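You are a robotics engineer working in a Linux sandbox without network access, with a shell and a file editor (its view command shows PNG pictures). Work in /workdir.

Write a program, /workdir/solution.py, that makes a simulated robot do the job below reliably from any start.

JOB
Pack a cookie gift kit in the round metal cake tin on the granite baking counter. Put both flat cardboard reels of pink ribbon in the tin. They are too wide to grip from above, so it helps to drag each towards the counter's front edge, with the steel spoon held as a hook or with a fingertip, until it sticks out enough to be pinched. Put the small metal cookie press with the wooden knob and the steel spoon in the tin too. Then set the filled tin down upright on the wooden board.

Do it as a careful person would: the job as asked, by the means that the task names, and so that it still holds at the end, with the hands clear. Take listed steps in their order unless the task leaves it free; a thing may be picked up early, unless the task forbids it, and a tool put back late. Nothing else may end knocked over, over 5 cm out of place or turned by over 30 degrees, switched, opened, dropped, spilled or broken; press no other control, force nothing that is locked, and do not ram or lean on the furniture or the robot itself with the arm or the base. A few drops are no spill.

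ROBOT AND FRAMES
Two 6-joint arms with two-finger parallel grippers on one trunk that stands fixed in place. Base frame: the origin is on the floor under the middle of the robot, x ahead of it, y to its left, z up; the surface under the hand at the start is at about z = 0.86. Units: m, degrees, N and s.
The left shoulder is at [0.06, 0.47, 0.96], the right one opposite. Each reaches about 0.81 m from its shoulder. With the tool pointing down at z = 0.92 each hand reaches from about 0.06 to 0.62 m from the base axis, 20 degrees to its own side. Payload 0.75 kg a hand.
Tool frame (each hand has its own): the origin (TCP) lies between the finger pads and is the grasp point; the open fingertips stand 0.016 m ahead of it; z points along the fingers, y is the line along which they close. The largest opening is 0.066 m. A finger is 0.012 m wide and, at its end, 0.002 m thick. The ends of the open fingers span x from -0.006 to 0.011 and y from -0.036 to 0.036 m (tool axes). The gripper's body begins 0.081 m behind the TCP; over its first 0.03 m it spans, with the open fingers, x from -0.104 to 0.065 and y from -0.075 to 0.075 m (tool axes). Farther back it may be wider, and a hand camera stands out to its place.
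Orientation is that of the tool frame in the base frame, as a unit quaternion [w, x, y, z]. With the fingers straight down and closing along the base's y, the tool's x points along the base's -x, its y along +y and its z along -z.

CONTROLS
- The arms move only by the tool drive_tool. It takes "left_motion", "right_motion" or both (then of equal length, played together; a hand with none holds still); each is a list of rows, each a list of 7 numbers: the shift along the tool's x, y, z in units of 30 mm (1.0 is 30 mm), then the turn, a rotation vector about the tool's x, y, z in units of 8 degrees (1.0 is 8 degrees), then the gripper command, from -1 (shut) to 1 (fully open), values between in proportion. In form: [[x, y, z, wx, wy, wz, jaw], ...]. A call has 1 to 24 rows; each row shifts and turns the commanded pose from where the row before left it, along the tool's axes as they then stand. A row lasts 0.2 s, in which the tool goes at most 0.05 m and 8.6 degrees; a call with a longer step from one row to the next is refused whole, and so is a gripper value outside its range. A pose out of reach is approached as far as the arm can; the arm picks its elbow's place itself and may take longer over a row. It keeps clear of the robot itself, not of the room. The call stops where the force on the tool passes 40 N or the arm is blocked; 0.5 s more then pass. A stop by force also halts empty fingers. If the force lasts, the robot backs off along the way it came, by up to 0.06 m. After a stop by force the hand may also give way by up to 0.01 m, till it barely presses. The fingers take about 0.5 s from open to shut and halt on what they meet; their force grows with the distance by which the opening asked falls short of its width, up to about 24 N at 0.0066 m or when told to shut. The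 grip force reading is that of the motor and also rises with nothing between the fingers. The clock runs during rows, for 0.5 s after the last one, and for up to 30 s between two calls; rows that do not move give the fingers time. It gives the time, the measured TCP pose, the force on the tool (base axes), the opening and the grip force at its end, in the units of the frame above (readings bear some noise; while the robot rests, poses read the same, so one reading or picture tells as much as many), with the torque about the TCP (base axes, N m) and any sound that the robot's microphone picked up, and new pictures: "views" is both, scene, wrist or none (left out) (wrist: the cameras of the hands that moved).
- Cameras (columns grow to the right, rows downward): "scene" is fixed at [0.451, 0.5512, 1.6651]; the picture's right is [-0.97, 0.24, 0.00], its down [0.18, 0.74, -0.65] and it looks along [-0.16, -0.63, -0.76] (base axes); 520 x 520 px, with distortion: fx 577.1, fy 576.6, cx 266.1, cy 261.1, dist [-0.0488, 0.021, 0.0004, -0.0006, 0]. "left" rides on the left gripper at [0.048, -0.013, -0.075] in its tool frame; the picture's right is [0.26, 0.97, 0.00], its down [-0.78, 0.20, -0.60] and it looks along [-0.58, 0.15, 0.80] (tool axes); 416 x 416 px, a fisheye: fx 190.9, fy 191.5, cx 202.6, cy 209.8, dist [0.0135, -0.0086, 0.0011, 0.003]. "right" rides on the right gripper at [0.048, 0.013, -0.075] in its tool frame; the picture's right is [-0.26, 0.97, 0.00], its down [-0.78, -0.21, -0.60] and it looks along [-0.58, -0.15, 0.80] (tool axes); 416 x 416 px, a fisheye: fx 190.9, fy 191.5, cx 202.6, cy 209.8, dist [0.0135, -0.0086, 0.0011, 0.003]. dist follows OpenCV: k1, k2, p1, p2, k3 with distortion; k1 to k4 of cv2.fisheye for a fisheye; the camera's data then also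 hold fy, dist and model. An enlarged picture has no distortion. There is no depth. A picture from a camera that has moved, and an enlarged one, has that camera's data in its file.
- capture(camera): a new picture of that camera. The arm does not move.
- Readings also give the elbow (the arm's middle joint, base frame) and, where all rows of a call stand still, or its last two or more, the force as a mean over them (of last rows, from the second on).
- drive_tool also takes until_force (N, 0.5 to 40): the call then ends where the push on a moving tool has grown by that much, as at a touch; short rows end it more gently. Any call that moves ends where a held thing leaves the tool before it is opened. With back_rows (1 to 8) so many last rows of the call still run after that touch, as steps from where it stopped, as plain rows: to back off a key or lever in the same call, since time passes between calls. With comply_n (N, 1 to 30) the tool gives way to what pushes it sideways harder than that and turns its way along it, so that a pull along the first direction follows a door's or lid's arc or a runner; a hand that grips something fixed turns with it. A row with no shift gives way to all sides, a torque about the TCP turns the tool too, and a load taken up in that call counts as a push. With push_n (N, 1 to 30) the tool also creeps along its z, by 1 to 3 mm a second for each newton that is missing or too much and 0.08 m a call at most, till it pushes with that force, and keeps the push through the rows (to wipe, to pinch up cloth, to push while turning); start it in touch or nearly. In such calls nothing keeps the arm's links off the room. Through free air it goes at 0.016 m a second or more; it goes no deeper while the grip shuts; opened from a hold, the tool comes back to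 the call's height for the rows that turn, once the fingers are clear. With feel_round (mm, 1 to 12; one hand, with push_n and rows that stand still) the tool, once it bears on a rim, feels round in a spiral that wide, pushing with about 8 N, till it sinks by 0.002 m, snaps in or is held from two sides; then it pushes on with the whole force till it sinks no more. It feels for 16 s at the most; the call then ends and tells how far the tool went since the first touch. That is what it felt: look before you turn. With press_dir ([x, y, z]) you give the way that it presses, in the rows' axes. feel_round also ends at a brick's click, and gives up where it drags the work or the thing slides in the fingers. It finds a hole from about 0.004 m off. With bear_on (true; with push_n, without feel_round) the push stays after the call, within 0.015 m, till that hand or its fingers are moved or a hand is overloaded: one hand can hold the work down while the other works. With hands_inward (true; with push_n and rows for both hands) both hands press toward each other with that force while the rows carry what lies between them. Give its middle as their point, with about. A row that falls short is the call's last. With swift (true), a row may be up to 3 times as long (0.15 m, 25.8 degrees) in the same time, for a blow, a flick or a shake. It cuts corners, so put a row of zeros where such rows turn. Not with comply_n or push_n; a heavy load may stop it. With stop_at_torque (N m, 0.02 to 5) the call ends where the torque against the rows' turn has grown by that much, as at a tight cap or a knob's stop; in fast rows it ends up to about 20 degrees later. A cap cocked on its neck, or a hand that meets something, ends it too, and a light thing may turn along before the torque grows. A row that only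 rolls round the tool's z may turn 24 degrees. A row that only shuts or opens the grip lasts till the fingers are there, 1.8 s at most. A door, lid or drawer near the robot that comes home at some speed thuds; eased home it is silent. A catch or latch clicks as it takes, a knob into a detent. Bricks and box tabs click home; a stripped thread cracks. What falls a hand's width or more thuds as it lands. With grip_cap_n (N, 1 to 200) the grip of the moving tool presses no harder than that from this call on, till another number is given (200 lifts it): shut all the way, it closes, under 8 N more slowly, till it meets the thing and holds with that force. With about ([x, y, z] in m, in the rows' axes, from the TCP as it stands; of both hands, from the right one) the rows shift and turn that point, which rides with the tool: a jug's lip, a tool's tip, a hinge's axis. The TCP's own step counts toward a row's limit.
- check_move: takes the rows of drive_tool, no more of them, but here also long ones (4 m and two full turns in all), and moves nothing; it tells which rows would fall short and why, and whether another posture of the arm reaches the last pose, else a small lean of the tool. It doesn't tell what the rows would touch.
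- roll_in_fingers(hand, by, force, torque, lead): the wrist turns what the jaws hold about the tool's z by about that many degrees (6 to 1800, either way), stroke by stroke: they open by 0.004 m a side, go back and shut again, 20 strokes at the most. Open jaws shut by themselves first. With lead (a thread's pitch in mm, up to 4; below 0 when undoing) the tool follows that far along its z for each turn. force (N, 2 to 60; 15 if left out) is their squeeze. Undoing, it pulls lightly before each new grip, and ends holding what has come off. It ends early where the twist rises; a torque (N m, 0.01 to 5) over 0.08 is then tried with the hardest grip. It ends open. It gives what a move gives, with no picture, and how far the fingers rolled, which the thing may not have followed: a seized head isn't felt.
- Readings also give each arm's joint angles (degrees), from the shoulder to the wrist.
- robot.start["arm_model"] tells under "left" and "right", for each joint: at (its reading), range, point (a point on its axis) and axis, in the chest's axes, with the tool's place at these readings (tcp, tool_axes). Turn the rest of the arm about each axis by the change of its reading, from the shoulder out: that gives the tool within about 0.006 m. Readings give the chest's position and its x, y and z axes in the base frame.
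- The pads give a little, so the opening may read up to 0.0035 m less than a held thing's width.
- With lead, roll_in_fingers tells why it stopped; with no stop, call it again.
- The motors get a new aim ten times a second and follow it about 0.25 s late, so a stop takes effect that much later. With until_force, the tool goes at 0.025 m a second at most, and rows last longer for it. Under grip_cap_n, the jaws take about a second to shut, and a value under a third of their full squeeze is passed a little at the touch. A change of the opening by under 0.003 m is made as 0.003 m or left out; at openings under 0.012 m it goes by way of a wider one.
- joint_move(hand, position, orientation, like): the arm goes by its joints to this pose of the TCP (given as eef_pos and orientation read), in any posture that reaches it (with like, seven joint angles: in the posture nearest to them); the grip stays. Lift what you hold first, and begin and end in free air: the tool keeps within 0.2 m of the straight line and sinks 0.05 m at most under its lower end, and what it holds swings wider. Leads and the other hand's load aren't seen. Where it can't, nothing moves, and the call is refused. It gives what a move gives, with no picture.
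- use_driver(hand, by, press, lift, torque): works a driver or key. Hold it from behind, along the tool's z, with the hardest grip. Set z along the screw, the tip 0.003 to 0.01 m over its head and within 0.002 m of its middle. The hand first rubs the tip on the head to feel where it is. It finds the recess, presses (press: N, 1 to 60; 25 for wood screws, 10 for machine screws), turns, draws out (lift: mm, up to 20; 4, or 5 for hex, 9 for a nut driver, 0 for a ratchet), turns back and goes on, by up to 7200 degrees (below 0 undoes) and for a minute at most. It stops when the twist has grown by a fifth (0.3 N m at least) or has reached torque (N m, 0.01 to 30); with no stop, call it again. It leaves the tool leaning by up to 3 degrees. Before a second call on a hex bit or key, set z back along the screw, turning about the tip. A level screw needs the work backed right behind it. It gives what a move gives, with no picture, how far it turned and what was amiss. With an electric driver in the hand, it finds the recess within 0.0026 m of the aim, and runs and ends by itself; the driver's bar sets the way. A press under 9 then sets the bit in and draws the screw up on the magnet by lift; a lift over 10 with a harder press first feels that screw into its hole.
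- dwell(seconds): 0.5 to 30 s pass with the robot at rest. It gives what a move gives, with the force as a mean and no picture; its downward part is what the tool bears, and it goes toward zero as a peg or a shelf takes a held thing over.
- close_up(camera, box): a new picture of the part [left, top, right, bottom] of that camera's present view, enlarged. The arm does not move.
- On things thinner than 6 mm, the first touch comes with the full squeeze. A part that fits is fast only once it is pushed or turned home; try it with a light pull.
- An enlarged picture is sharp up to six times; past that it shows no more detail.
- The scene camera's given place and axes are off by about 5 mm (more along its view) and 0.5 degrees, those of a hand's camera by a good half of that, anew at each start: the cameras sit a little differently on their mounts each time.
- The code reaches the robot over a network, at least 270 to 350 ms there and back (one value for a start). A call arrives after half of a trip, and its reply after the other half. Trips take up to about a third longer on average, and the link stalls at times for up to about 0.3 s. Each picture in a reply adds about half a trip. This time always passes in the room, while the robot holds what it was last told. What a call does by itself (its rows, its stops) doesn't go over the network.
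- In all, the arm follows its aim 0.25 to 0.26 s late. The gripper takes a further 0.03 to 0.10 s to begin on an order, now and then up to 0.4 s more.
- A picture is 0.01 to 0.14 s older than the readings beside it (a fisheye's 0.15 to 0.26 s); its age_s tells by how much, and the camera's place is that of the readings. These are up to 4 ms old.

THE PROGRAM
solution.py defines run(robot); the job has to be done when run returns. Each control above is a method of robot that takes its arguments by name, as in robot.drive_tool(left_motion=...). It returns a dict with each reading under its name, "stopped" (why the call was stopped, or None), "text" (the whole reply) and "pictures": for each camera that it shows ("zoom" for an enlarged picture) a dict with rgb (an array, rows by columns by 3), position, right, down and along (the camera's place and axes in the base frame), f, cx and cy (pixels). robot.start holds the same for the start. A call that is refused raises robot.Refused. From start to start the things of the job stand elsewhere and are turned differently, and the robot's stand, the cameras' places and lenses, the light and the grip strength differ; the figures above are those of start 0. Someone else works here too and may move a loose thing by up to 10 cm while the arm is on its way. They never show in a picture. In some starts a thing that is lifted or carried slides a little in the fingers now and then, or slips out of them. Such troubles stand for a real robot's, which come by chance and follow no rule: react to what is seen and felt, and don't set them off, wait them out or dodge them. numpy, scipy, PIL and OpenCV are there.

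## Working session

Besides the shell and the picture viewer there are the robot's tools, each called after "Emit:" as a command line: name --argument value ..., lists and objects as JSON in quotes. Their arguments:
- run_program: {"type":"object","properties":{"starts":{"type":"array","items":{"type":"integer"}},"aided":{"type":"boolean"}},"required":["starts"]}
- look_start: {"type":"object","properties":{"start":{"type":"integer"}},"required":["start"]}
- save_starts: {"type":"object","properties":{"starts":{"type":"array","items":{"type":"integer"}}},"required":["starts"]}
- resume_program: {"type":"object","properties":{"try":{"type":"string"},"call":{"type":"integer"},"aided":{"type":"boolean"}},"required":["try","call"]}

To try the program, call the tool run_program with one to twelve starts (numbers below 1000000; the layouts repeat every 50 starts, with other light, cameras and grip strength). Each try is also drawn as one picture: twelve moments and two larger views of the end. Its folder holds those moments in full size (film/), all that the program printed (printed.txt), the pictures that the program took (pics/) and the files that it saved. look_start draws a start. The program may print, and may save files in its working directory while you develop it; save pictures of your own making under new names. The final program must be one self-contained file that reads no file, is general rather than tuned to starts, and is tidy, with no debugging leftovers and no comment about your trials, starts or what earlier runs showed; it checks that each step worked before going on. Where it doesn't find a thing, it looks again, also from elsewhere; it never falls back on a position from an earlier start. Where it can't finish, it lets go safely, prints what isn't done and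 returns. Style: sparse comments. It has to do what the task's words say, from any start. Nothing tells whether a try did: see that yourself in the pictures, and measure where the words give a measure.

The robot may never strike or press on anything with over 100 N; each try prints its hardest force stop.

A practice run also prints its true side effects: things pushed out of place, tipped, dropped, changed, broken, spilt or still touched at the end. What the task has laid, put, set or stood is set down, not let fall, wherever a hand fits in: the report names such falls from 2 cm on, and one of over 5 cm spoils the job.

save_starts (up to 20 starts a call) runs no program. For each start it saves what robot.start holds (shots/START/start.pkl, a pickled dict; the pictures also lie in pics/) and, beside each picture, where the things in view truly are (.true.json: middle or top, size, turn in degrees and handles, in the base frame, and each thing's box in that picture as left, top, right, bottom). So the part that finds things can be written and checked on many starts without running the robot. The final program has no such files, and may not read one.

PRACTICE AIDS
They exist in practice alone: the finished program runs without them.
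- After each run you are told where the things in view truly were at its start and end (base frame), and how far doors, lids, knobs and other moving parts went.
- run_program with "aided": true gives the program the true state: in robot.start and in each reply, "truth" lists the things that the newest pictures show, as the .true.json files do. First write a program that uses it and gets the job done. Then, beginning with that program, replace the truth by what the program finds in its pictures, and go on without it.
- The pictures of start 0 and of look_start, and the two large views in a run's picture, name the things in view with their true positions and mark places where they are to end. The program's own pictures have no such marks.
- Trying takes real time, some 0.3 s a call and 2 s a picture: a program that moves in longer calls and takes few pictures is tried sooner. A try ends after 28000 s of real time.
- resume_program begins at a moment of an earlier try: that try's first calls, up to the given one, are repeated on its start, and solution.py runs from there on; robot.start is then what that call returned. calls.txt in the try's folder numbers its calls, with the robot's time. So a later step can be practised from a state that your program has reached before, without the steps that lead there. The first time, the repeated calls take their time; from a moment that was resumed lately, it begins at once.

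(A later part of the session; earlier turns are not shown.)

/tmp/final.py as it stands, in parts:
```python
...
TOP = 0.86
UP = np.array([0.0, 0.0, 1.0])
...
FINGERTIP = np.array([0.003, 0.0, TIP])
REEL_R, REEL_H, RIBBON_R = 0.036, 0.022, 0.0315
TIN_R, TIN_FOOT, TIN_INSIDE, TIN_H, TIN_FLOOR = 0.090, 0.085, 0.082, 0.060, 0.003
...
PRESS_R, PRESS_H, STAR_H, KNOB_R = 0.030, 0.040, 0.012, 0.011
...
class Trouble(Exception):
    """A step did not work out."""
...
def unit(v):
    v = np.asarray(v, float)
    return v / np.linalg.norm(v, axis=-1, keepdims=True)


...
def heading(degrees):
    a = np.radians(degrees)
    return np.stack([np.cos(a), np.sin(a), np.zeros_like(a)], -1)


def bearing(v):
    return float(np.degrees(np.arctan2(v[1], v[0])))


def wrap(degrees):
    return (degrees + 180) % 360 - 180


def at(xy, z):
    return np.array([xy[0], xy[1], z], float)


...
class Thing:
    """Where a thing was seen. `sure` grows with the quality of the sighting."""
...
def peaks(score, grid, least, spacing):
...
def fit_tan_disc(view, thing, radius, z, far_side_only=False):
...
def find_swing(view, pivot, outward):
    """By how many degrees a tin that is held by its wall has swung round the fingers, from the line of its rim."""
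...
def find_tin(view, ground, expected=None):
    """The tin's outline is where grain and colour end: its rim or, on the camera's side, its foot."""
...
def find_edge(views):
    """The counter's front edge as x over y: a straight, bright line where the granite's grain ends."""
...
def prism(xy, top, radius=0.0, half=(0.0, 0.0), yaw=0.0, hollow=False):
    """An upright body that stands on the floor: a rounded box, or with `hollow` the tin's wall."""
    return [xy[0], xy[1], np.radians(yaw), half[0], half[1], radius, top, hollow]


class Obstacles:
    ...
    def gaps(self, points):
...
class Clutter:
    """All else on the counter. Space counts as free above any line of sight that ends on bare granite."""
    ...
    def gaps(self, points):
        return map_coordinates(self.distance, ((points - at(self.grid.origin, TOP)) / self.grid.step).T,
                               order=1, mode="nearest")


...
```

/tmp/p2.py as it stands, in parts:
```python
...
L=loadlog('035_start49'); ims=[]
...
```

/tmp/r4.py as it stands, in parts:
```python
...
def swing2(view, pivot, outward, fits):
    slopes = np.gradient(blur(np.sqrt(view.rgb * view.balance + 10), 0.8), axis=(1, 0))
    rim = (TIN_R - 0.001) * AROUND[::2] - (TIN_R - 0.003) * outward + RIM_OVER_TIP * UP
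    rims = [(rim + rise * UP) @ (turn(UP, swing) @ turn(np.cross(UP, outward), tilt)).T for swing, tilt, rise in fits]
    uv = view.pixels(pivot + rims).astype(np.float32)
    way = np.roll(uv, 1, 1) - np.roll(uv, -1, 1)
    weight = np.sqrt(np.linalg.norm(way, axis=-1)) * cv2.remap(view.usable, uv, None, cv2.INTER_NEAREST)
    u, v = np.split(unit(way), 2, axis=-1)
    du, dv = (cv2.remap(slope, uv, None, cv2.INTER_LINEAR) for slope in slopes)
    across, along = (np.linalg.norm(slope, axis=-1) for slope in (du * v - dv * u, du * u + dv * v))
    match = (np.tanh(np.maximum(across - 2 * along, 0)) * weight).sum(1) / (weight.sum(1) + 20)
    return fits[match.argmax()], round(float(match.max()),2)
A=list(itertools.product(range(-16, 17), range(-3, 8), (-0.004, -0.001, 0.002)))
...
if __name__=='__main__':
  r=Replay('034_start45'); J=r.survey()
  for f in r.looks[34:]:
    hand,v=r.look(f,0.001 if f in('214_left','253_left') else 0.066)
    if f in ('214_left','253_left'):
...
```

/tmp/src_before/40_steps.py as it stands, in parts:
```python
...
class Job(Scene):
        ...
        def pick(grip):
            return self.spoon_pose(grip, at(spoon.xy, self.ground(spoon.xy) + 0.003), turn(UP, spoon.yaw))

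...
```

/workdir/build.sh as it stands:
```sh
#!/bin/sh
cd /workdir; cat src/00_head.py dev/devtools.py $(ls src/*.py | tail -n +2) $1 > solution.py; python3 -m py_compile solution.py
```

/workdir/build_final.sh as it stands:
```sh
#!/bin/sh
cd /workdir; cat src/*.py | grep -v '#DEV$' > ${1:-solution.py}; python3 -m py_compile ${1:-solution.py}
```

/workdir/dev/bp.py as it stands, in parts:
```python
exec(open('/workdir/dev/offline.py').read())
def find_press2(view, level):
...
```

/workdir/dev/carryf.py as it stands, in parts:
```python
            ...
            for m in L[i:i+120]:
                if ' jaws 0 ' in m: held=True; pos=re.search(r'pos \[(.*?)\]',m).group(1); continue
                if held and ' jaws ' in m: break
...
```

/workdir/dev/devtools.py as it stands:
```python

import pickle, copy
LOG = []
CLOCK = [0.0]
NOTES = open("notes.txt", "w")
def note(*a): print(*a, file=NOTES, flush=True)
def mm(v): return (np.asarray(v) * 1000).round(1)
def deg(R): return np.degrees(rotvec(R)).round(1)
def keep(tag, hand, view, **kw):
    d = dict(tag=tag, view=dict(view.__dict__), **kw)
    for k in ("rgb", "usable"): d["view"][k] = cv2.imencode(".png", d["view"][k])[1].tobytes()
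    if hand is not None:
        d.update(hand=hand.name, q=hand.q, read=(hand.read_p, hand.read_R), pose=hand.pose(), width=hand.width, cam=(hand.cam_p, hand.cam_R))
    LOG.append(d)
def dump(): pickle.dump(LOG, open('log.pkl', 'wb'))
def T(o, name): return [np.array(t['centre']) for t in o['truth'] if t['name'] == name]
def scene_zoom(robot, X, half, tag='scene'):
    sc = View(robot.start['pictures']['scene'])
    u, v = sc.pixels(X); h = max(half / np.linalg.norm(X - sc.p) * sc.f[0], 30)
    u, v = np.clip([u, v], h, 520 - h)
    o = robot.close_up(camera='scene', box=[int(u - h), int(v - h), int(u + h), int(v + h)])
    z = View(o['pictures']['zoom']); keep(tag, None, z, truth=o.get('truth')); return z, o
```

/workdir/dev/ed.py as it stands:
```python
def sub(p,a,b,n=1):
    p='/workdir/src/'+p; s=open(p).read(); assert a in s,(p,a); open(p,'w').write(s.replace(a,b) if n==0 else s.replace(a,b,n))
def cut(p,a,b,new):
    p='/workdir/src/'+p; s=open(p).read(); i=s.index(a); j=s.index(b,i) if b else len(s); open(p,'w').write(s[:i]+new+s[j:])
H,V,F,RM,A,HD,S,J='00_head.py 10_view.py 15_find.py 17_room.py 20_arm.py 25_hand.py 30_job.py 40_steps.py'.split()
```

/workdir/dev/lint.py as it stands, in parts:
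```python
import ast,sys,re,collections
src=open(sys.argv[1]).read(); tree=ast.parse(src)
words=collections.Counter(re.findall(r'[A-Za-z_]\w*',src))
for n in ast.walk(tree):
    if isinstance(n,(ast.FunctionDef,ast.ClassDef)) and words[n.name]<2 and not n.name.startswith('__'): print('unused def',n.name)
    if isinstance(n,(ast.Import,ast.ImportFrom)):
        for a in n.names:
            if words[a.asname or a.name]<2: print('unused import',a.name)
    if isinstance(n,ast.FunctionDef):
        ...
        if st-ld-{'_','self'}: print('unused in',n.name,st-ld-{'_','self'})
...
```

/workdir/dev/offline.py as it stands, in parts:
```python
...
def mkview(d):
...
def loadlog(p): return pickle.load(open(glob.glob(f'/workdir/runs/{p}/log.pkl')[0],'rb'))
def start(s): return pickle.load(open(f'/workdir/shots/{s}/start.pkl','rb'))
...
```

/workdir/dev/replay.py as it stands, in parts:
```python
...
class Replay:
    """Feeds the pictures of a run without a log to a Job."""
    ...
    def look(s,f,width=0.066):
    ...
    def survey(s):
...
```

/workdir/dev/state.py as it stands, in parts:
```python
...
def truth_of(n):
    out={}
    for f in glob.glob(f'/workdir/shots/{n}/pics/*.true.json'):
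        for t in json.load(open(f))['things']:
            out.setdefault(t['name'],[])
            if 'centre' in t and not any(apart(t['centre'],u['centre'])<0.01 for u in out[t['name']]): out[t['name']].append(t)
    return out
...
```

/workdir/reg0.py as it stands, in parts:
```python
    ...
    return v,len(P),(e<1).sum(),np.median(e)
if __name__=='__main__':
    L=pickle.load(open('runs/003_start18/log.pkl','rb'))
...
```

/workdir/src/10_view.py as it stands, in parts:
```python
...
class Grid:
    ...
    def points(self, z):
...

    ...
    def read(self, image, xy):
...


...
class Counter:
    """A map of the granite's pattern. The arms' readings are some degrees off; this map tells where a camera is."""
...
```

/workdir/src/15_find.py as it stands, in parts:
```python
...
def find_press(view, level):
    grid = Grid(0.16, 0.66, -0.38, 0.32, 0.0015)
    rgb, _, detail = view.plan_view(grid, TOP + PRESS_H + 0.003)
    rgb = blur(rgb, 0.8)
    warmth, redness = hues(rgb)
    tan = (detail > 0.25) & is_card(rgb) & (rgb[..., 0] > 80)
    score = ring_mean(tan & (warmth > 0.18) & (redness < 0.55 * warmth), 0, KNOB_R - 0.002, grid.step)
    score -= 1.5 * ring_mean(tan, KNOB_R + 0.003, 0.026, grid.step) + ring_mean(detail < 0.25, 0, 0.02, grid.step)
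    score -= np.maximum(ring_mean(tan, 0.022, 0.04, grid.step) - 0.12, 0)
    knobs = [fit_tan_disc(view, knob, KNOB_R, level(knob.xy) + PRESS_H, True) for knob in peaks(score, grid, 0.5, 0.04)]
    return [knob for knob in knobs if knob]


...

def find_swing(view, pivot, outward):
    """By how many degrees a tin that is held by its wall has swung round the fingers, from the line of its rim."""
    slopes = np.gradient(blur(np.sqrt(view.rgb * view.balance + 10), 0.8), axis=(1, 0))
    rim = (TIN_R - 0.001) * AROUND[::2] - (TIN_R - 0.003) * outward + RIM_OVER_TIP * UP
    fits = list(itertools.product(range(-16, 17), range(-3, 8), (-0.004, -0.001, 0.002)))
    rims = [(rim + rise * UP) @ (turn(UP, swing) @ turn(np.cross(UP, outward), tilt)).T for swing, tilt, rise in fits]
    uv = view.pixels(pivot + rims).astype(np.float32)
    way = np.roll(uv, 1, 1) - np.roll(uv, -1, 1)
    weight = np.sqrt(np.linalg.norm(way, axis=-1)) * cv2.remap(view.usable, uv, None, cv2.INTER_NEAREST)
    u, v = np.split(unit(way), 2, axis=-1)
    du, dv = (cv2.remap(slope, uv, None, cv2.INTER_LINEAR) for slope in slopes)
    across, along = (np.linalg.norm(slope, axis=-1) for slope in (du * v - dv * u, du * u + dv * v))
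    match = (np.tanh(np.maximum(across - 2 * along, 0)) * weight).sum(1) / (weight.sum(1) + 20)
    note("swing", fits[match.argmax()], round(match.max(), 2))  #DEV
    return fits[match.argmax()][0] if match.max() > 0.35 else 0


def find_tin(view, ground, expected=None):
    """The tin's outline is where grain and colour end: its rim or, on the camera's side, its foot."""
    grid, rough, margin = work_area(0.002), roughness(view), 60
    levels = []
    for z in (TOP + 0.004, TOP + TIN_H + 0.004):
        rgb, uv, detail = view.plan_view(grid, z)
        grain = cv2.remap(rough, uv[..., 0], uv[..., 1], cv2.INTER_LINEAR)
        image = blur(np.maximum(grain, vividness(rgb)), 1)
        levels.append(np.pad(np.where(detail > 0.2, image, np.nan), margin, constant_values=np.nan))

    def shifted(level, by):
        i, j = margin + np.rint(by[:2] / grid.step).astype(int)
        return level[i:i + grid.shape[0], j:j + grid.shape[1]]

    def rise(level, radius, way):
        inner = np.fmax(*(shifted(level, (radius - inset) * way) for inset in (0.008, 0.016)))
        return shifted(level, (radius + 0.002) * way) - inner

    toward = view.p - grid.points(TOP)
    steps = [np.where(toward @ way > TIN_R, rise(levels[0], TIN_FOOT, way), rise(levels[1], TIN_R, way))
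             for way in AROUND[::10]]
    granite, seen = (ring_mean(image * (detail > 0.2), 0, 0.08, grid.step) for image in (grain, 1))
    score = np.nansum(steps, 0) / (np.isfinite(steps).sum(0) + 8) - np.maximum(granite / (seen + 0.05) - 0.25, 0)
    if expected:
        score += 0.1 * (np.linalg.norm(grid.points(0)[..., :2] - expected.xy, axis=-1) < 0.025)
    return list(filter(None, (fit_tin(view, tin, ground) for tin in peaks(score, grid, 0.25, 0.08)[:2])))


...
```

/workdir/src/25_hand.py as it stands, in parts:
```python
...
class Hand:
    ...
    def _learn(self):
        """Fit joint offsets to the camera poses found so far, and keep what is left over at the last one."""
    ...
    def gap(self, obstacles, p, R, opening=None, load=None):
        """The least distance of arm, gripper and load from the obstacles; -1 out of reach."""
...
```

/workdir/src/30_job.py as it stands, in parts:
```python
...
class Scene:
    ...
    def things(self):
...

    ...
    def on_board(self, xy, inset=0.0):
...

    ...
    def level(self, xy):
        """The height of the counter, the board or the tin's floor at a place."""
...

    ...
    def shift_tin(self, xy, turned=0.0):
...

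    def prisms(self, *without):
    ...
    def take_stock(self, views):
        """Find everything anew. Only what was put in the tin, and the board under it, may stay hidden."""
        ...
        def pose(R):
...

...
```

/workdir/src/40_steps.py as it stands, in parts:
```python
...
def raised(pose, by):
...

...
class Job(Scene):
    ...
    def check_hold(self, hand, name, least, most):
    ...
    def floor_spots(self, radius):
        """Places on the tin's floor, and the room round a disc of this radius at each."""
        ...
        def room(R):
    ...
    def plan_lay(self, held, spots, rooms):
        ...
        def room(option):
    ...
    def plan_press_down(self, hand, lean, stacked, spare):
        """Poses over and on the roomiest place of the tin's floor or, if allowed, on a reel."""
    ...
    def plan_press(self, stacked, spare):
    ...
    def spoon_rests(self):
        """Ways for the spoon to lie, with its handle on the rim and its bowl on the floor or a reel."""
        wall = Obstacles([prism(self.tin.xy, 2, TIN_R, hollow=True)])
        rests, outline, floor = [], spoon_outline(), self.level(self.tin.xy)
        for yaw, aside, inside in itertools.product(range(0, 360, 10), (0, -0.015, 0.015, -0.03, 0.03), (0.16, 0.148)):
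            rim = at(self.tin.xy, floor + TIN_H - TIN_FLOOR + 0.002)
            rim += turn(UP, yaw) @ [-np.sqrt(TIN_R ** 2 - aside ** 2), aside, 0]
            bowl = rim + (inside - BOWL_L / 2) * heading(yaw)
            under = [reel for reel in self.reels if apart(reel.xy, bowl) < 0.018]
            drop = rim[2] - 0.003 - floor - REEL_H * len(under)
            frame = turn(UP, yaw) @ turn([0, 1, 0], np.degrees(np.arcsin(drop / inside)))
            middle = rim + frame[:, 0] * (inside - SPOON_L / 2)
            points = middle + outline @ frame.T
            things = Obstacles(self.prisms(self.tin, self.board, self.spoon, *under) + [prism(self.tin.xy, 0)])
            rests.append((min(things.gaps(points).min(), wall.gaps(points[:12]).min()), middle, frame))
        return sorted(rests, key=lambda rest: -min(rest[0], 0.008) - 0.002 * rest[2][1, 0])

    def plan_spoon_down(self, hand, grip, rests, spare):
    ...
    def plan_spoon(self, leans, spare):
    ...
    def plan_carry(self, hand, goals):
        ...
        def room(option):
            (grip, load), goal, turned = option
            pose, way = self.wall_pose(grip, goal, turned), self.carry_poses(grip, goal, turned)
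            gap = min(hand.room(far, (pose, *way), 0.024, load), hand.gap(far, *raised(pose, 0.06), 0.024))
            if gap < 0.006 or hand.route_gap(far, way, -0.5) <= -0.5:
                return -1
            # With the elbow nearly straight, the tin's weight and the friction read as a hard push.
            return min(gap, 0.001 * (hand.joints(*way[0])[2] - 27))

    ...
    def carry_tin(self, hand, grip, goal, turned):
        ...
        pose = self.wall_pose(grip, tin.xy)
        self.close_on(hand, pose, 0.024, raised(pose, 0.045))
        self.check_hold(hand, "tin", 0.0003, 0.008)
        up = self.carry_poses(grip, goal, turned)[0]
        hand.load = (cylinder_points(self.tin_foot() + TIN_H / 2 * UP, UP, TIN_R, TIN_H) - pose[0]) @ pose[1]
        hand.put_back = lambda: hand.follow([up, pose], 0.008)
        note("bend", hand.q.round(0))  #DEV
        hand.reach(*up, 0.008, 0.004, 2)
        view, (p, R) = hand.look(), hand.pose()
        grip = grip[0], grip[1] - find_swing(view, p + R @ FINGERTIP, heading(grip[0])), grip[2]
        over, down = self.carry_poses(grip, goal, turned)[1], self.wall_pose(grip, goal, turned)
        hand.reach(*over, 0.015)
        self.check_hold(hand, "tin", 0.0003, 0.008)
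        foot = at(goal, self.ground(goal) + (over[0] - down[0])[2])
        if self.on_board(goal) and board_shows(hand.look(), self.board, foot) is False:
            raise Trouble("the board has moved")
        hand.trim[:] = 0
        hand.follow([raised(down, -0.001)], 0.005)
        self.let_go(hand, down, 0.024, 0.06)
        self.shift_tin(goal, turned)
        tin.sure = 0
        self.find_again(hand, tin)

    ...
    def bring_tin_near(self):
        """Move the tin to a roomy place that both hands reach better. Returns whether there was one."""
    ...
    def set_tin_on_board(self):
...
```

```bash
cd /workdir && cat > /tmp/r5.py <<'E'
src=open('/tmp/r4.py').read().split("if __name__")[0]; exec(src)
import re
C=list(itertools.product(range(-16, 17,2), range(-6, 11,2), np.arange(-0.04,0.003,0.003).round(3).tolist()))
res=[]
for f in sorted(glob.glob('/workdir/runs/0[23]*/notes.txt')):
    run=f.split('/')[-2]
    if int(run[:3])<26: continue
    lines=open(f).read().split('\n'); L=None
    for i,l in enumerate(lines):
        if l.startswith('carry'): side=float(re.search(r'\((?:np.float64\()?([-\d.]+)',l).group(1))
        if l.startswith('swing'):
            k=int(lines[i-1].split()[2]); L=L or loadlog(run); d=L[k]; v=mkview(d); p,R=d['pose']
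            t=[x['centre'][2] for x in d.get('truth') or [] if x['name']=='round cake tin']
            tip=p+R@FINGERTIP
            a=swing2(v,tip,heading(side),A); b=swing2(v,tip,heading(side),[c for c in C if c[2]>-0.018]); c=swing2(v,tip,heading(side),[c for c in C if c[2]<-0.018])
            res.append((round(c[1]-max(a[1],b[1]),2),run,k,a,b,c,t and round(1000*(t[0]-(tip[2]+0.004)))))
for r in sorted(res,reverse=True)[:14]: print(*r)
print(len(res),sorted(r[-1] for r in res if r[-1]!=[]))
print(collections.Counter(r[4][0][2] for r in res))
E
time python3 /tmp/r5.py
```

```text
0.03 028_start74 36 ((-3, 7, -0.004), 0.57) ((-4, 8, -0.016), 0.68) ((-4, 10, -0.025), 0.71) -18
0.02 029_start72 27 ((-11, 3, -0.004), 0.69) ((-14, 6, -0.013), 0.68) ((-14, 8, -0.019), 0.71) 3
0.02 028_start72 40 ((-10, 2, -0.004), 0.68) ((-14, 6, -0.016), 0.7) ((-14, 8, -0.022), 0.72) 1
0.0 031_start85 60 ((-11, 7, 0.002), 0.64) ((-10, 6, -0.013), 0.65) ((-10, 8, -0.019), 0.65) 3
-0.02 032_start87 47 ((10, 7, -0.004), 0.52) ((10, 8, -0.004), 0.51) ((8, 0, -0.025), 0.5) 9
-0.04 035_start49 48 ((14, -1, -0.004), 0.46) ((2, 2, -0.016), 0.55) ((-2, 4, -0.019), 0.51) -10
-0.04 028_start71 40 ((5, 4, -0.001), 0.54) ((4, 10, -0.007), 0.57) ((8, -4, -0.022), 0.53) -2
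-0.05 033_start82 119 ((-3, 2, -0.004), 0.66) ((-2, 2, -0.004), 0.63) ((-6, 8, -0.022), 0.61) 0
-0.06 033_start85 68 ((-11, 7, -0.004), 0.64) ((-10, 6, -0.016), 0.66) ((-10, 8, -0.019), 0.6) 2
-0.06 029_start73 38 ((-13, 3, -0.004), 0.68) ((-14, 4, -0.007), 0.74) ((-16, 10, -0.025), 0.68) 3
-0.06 028_start69 47 ((3, 6, -0.001), 0.59) ((-2, 4, -0.013), 0.55) ((-4, -4, -0.022), 0.53) -2
-0.07 030_start83 81 ((4, 2, 0.002), 0.67) ((4, 2, 0.002), 0.67) ((2, 10, -0.019), 0.6) 0
-0.07 030_start82 91 ((-4, 3, -0.004), 0.7) ((-4, 4, -0.007), 0.72) ((-6, 8, -0.019), 0.65) 1
-0.08 035_start49 31 ((-3, 6, 0.002), 0.59) ((-2, 4, -0.001), 0.59) ((0, -6, -0.019), 0.51) 5
64 [-18, -10, -7, -6, -5, -4, -4, -3, -3, -2, -2, -2, -2, -2, -1, -1, -1, -1, -1, -1, -1, -1, -1, 0, 0, 0, 0, 0, 0, 0, 0, 1, 1, 1, 1, 2, 2, 2, 2, 2, 3, 3, 3, 3, 3, 3, 3, 3, 3, 3, 3, 4, 4, 4, 4, 5, 5, 5, 5, 5, 6, 6, 7, 9]
Counter({-0.007: 18, -0.004: 12, -0.001: 12, -0.01: 9, 0.002: 5, -0.013: 4, -0.016: 4})
real	0m14.757s
user	0m13.446s
sys	0m1.818s
```

```bash
cd /workdir && cat > /tmp/r6.py <<'E'
src=open('/tmp/r4.py').read().split("if __name__")[0].replace("return fits[match.argmax()], round(float(match.max()),2)","return match"); exec(src)
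import re
C=np.array(list(itertools.product(range(-16, 17), range(-6, 11,2), np.arange(-0.04,0.003,0.003).round(3).tolist())))
A=np.array(A)
rows=[]
for f in sorted(glob.glob('/workdir/runs/0[23]*/notes.txt')):
    run=f.split('/')[-2]
    if int(run[:3])<24: continue
    lines=open(f).read().split('\n'); L=None
    for i,l in enumerate(lines):
        if l.startswith('carry'): side=float(re.search(r'\((?:np.float64\()?([-\d.]+)',l).group(1))
        if 'seen tin' in l and float(l.split()[-3])>0.1: seen=np.array(re.search(r'\[(.*?)\]',l).group(1).split(),float)
        if l.startswith('swing'):
            k=int(lines[i-1].split()[2]); L=L or loadlog(run); d=L[k]; v=mkview(d); p,R=d['pose']
            T=lambda d:[np.array(x['centre']) for x in d.get('truth') or [] if x['name']=='round cake tin']
            if not T(d) or not T(L[k-1]): continue
            tip=p+R@FINGERTIP; c=T(d)[0]+at(seen-T(L[k-1])[0][:2],0)
            sw=wrap(bearing(tip-c)-side)
            rows.append((run,k,sw,c[2]-tip[2]-0.004,swing2(v,tip,heading(side),A),swing2(v,tip,heading(side),C)))
def rep(name,pick):
    e=[];z=[]
    for r in rows:
        f=pick(r); e.append(abs(f[0]-r[2])); z.append((round(1000*(f[2]+0.087*np.sin(np.radians(f[1])))),round(1000*r[3])))
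    print(name,np.percentile(e,[50,80,90,95,100]).round(1),sorted(z)[:7])
print(len(rows))
rep('A',lambda r:A[r[4].argmax()])
for w in (0,2,4,6): rep(w,lambda r:C[(r[5]+w*np.minimum(C[:,2]+0.004,0)).argmax()])
r=Replay('034_start45'); J=r.survey()
for f in r.looks[34:40]:
    hand,v=r.look(f,0.001 if f in('214_left','253_left') else 0.066)
p,R=hand.pose(); tip=p+R@FINGERTIP; m=swing2(v,tip,heading(bearing(tip[:2]-[0.388,-0.079])),C)
for w in (0,2,4,6): print(f,w,C[(m+w*np.minimum(C[:,2]+0.004,0)).argmax()])
E
time python3 /tmp/r6.py
```

```text
64
A [ 1.1  1.8  2.4  3.3 10. ] [(-6, -10), (-4, -1), (-2, -4), (-2, -1), (-2, 0), (-2, 0), (-1, -2)]
0 [1.  1.8 2.2 2.5 3.4] [(-19, 9), (-10, -10), (-10, -7), (-7, -1), (-7, 2), (-4, -2), (-4, -1)]
2 [1.  1.9 2.2 2.5 4.3] [(-19, 9), (-10, -10), (-10, -7), (-7, -1), (-4, -2), (-4, -1), (-4, -1)]
4 [1.  1.8 2.1 2.4 4.3] [(-10, -10), (-4, -2), (-4, -1), (-4, -1), (-4, 0), (-4, 0), (-4, 0)]
6 [1.  1.8 2.2 2.5 4.3] [(-10, -10), (-4, -2), (-4, -1), (-4, -1), (-4, 0), (-4, 0), (-4, 0)]
214_left 0 [ 8.   10.   -0.04]
214_left 2 [ 9.    -2.    -0.031]
214_left 4 [ 9.    -2.    -0.031]
214_left 6 [11.    10.    -0.013]
real	0m31.584s
user	0m32.016s
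sys	0m1.597s
```

```bash
cd /workdir && python3 - <<'E'
exec(open('dev/ed.py').read())
sub(F,'''    knobs = [fit_tan_disc(view, knob, KNOB_R, level(knob.xy) + PRESS_H, True) for knob in peaks(score, grid, 0.5, 0.04)]
    return [knob for knob in knobs if knob]
''','''
    def fit_top(knob):
        """At a slant the knob's side shows too; its top is the end away from the camera."""
        slant = (knob.xy - view.p[:2]) / (view.p[2] - TOP - PRESS_H)
        steps = np.arange(0, KNOB_R + 1.3 * PRESS_H * np.linalg.norm(slant), 0.001)
        end = steps[(grid.read(tan.astype(np.float32), knob.xy + steps[:, None] * unit(slant)) > 0.5).argmin()]
        top = Thing(knob.xy + max(end - KNOB_R - 0.002, 0) * unit(slant))
        return fit_tan_disc(view, top, KNOB_R, level(knob.xy) + PRESS_H, True)

    return list(filter(None, map(fit_top, peaks(score, grid, 0.5, 0.04))))
''')
sub(F,'''def find_swing(view, pivot, outward):
    """By how many degrees a tin that is held by its wall has swung round the fingers, from the line of its rim."""
''','''def find_hang(view, pivot, outward):
    """From the line of its rim: by how many degrees a held tin has swung round the fingers, and how far it has sunk."""
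''')
sub(F,'''    fits = list(itertools.product(range(-16, 17), range(-3, 8), (-0.004, -0.001, 0.002)))
''','''    fits = np.array(list(itertools.product(range(-16, 17), range(-6, 11, 2), np.arange(-0.04, 0.003, 0.003))))
''')
cut(F,'    note("swing", fits[match.argmax()]','\n\ndef find_tin(','''    swing, tilt, rise = fits[(match + 3 * np.minimum(fits[:, 2] + 0.004, 0)).argmax()]
    note("swing", swing, tilt, round(rise, 3), round(match.max(), 2))  #DEV
    return (swing, -rise - TIN_R * np.sin(np.radians(tilt))) if match.max() > 0.35 else (0, 0)
''')
sub(J,'''        view, (p, R) = hand.look(), hand.pose()
        grip = grip[0], grip[1] - find_swing(view, p + R @ FINGERTIP, heading(grip[0])), grip[2]
''','''        view, (p, R) = hand.look(), hand.pose()
        self.check_hold(hand, "tin", 0.0003, 0.008)
        swing, sunk = find_hang(view, p + R @ FINGERTIP, heading(grip[0]))
        if sunk > 0.024:
            raise Trouble("the tin has slid down in the fingers")
        grip = grip[0], grip[1] - swing, grip[2]
''')
sub(J,'''            gap = min(hand.room(far, (pose, *way), 0.024, load), hand.gap(far, *raised(pose, 0.06), 0.024))
''','''            gap = min(hand.room(far, (pose, way[1]), 0.024, load), hand.room(far, (way[0], raised(pose, 0.06)), 0.024))
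''')
sub(J,'''            rests.append((min(things.gaps(points).min(), wall.gaps(points[:12]).min()), middle, frame))
''','''            gaps = things.gaps(points), wall.gaps(points[:12]), self.clutter.gaps(points[12:14]) - 0.005
            rests.append((np.concatenate(gaps).min(), middle, frame))
''')
E
cat runs/*/printed.txt | grep "has moved\|keeps moving" | sort | uniq -c; grep -h "seen tin" runs/0[23]*/notes.txt | awk '$NF>15' | head; python3 /tmp/r2.py | tail -3
```

```text
     27 the press has moved
     11 the reel has moved
     13 the spoon has moved
      1 the tin keeps moving
  seen tin [0.3234 0.0009] 0 0.39 gone 26.7
  seen tin [ 0.3291 -0.0362] 0 0.37 gone 17.6
  seen tin [ 0.4379 -0.0185] 0 0.33 gone 30.8
  seen tin [0.3194 0.0142] 0 0.41 gone 17.7
  seen tin [ 0.3259 -0.0472] 0 0.34 gone 19.0
  seen tin [ 0.4344 -0.0189] 0 0.42 gone 26.2
  seen tin [0.4981 0.1454] 0 0.1 gone 15.4
right 12 ((-144.07521936320956, 90, 0), array([ 0.33, -0.06]), 0)
left 12 None
spoon end [[ 0.57978544 -0.24882887  0.933     ]] [-0.005] [-0.005]
```

```bash
cd /workdir && cat > dev/dry.py <<'E'
exec(open('/workdir/dev/offline.py').read())
import os,copy
LOG=[]
class FR:
    def __init__(s,n): s.start=start(n)
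def build(run):
    n=int(run.split('start')[1])%50
    L=loadlog(run); k=[i for i,d in enumerate(L) if d['tag']=='clutter'][0]
    J=Job(FR(n if os.path.exists(f'/workdir/shots/{n}') else 0)); views=[mkview(d) for d in L[:k] if d['tag']=='look']
    views=[v for v in views if v.located]
    J.edge=find_edge(views); J.take_stock(views)
    J.clutter=Clutter(views,J.edge,Obstacles(J.prisms()+[prism(J.tin.xy,TOP,TIN_R)]))
    for h in J.hands:
        h.fixes=[(d['q'],*d['read'],d['view']['p'],d['view']['R']) for d in L if d['tag']=='look' and d['hand']==h.name and d['view']['located']]
        d=[d for d in L if d['tag']=='look' and d['hand']==h.name][-1]; h.cam_p,h.cam_R=d['cam']; h._learn()
    return J
def dry(J,shift,rng):
    J.tin.xy=J.tin.xy+shift; log=[]
    def carry(hand,grip,goal,turned): log.append(f'{hand.name[0]}{np.round(goal,2)}'); J.shift_tin(np.array(goal),turned)
    J.carry_tin=carry; J.see_board=lambda h:None
    J.reels=[]
    for _ in range(3):
        if J.plan_lay(J.HELD,*J.floor_spots(REEL_R)) is not None: break
        if not J.bring_tin_near(): return 'LAY',log
    a=rng.uniform(-60,-25)
    J.reels=[Thing(J.tin.xy+0.044*heading(a+d)[:2]) for d in (0,115)]
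    for _ in range(4):
        plan=J.plan_press(False,21)
        if plan is None and J.bring_tin_near(): continue
        plan=plan or J.plan_press(False,9) or J.plan_press(True,9); break
    if plan is None: return 'PRESS',log
    hand,lean,R,spare=plan; J.press=None
    down=(J.plan_press_down(hand,lean,False,spare) or J.plan_press_down(hand,lean,True,5))[1]
    J.press=Thing(down[0]+down[1]@(FINGERTIP-0.009*UP))
    leans=0,12,-12,22,-22,32,-32
    for _ in range(4):
        plan=J.plan_spoon(leans[:5],22)
        if plan is None and J.bring_tin_near(): continue
        plan=plan or J.plan_spoon(leans,15) or J.plan_spoon(leans,9); break
    if plan is None: return 'SPOON',log
    hand,grip,spare=plan; J.spoon=None
    rest=J.plan_spoon_down(hand,grip,J.spoon_rests(),spare)[2]
    J.spoon=Thing(rest[0][:2]+rng.normal(0,0.003,2),1,bearing(rest[1][:,0])+rng.normal(0,4)); log.append(f'spoon{J.spoon.yaw:.0f}')
    for _ in range(4):
        try: J.set_tin_on_board()
        except Trouble: return 'CARRY',log
        if J.on_board(J.tin.xy,0.045): return 'ok',log
    return 'LOOP',log
if __name__=='__main__':
    runs={}
    for f in sorted(glob.glob('/workdir/runs/0[23]*/log.pkl')):
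        r=f.split('/')[-2]
        if int(r[:3])>=20: runs[int(r.split('start')[1])%50]=r
    part=int(sys.argv[1])
    for n,run in sorted(runs.items())[part::2]:
        rng=np.random.default_rng(n)
        try: J0=build(run)
        except Exception as e: print(run,'build',repr(e)); continue
        for shift in ((0.018,0.02),rng.uniform(-0.025,0.02,2)):
            J=copy.deepcopy(J0); t=time.time(); res=dry(J,np.array(shift),rng)
            print(run,J0.tin.xy.round(2),np.round(shift,3),*res,round(time.time()-t),flush=True)
E
(OMP_NUM_THREADS=1 python3 dev/dry.py 0 > /tmp/dry0.txt 2>&1 &) ; OMP_NUM_THREADS=1 timeout 560 python3 dev/dry.py 1 > /tmp/dry1.txt 2>&1; cat /tmp/dry[01].txt | grep -c " ok "; cat /tmp/dry[01].txt | grep -v " ok "
```

```text
84
```

```bash
cd /workdir && sleep 20; cat /tmp/dry[01].txt | awk '{n=gsub(/\047[lr]\[/,""); c[n]++; if($NF>m)m=$NF} END{for(k in c)print k" carries:",c[k]; print "max s",m}'; cat /tmp/dry[01].txt | grep -vc " ok "; ./build_final.sh; python3 dev/lint.py solution.py; awk 'length>120' solution.py
```

```text
1 carries: 1
2 carries: 75
3 carries: 8
max s 2
0
attrs never read set() consts ['INTER_CUBIC', 'TM_CCOEFF_NORMED', 'WARP_INVERSE_MAP']
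```

```bash
cd /workdir && ./build.sh
```

```text
(no output)
```

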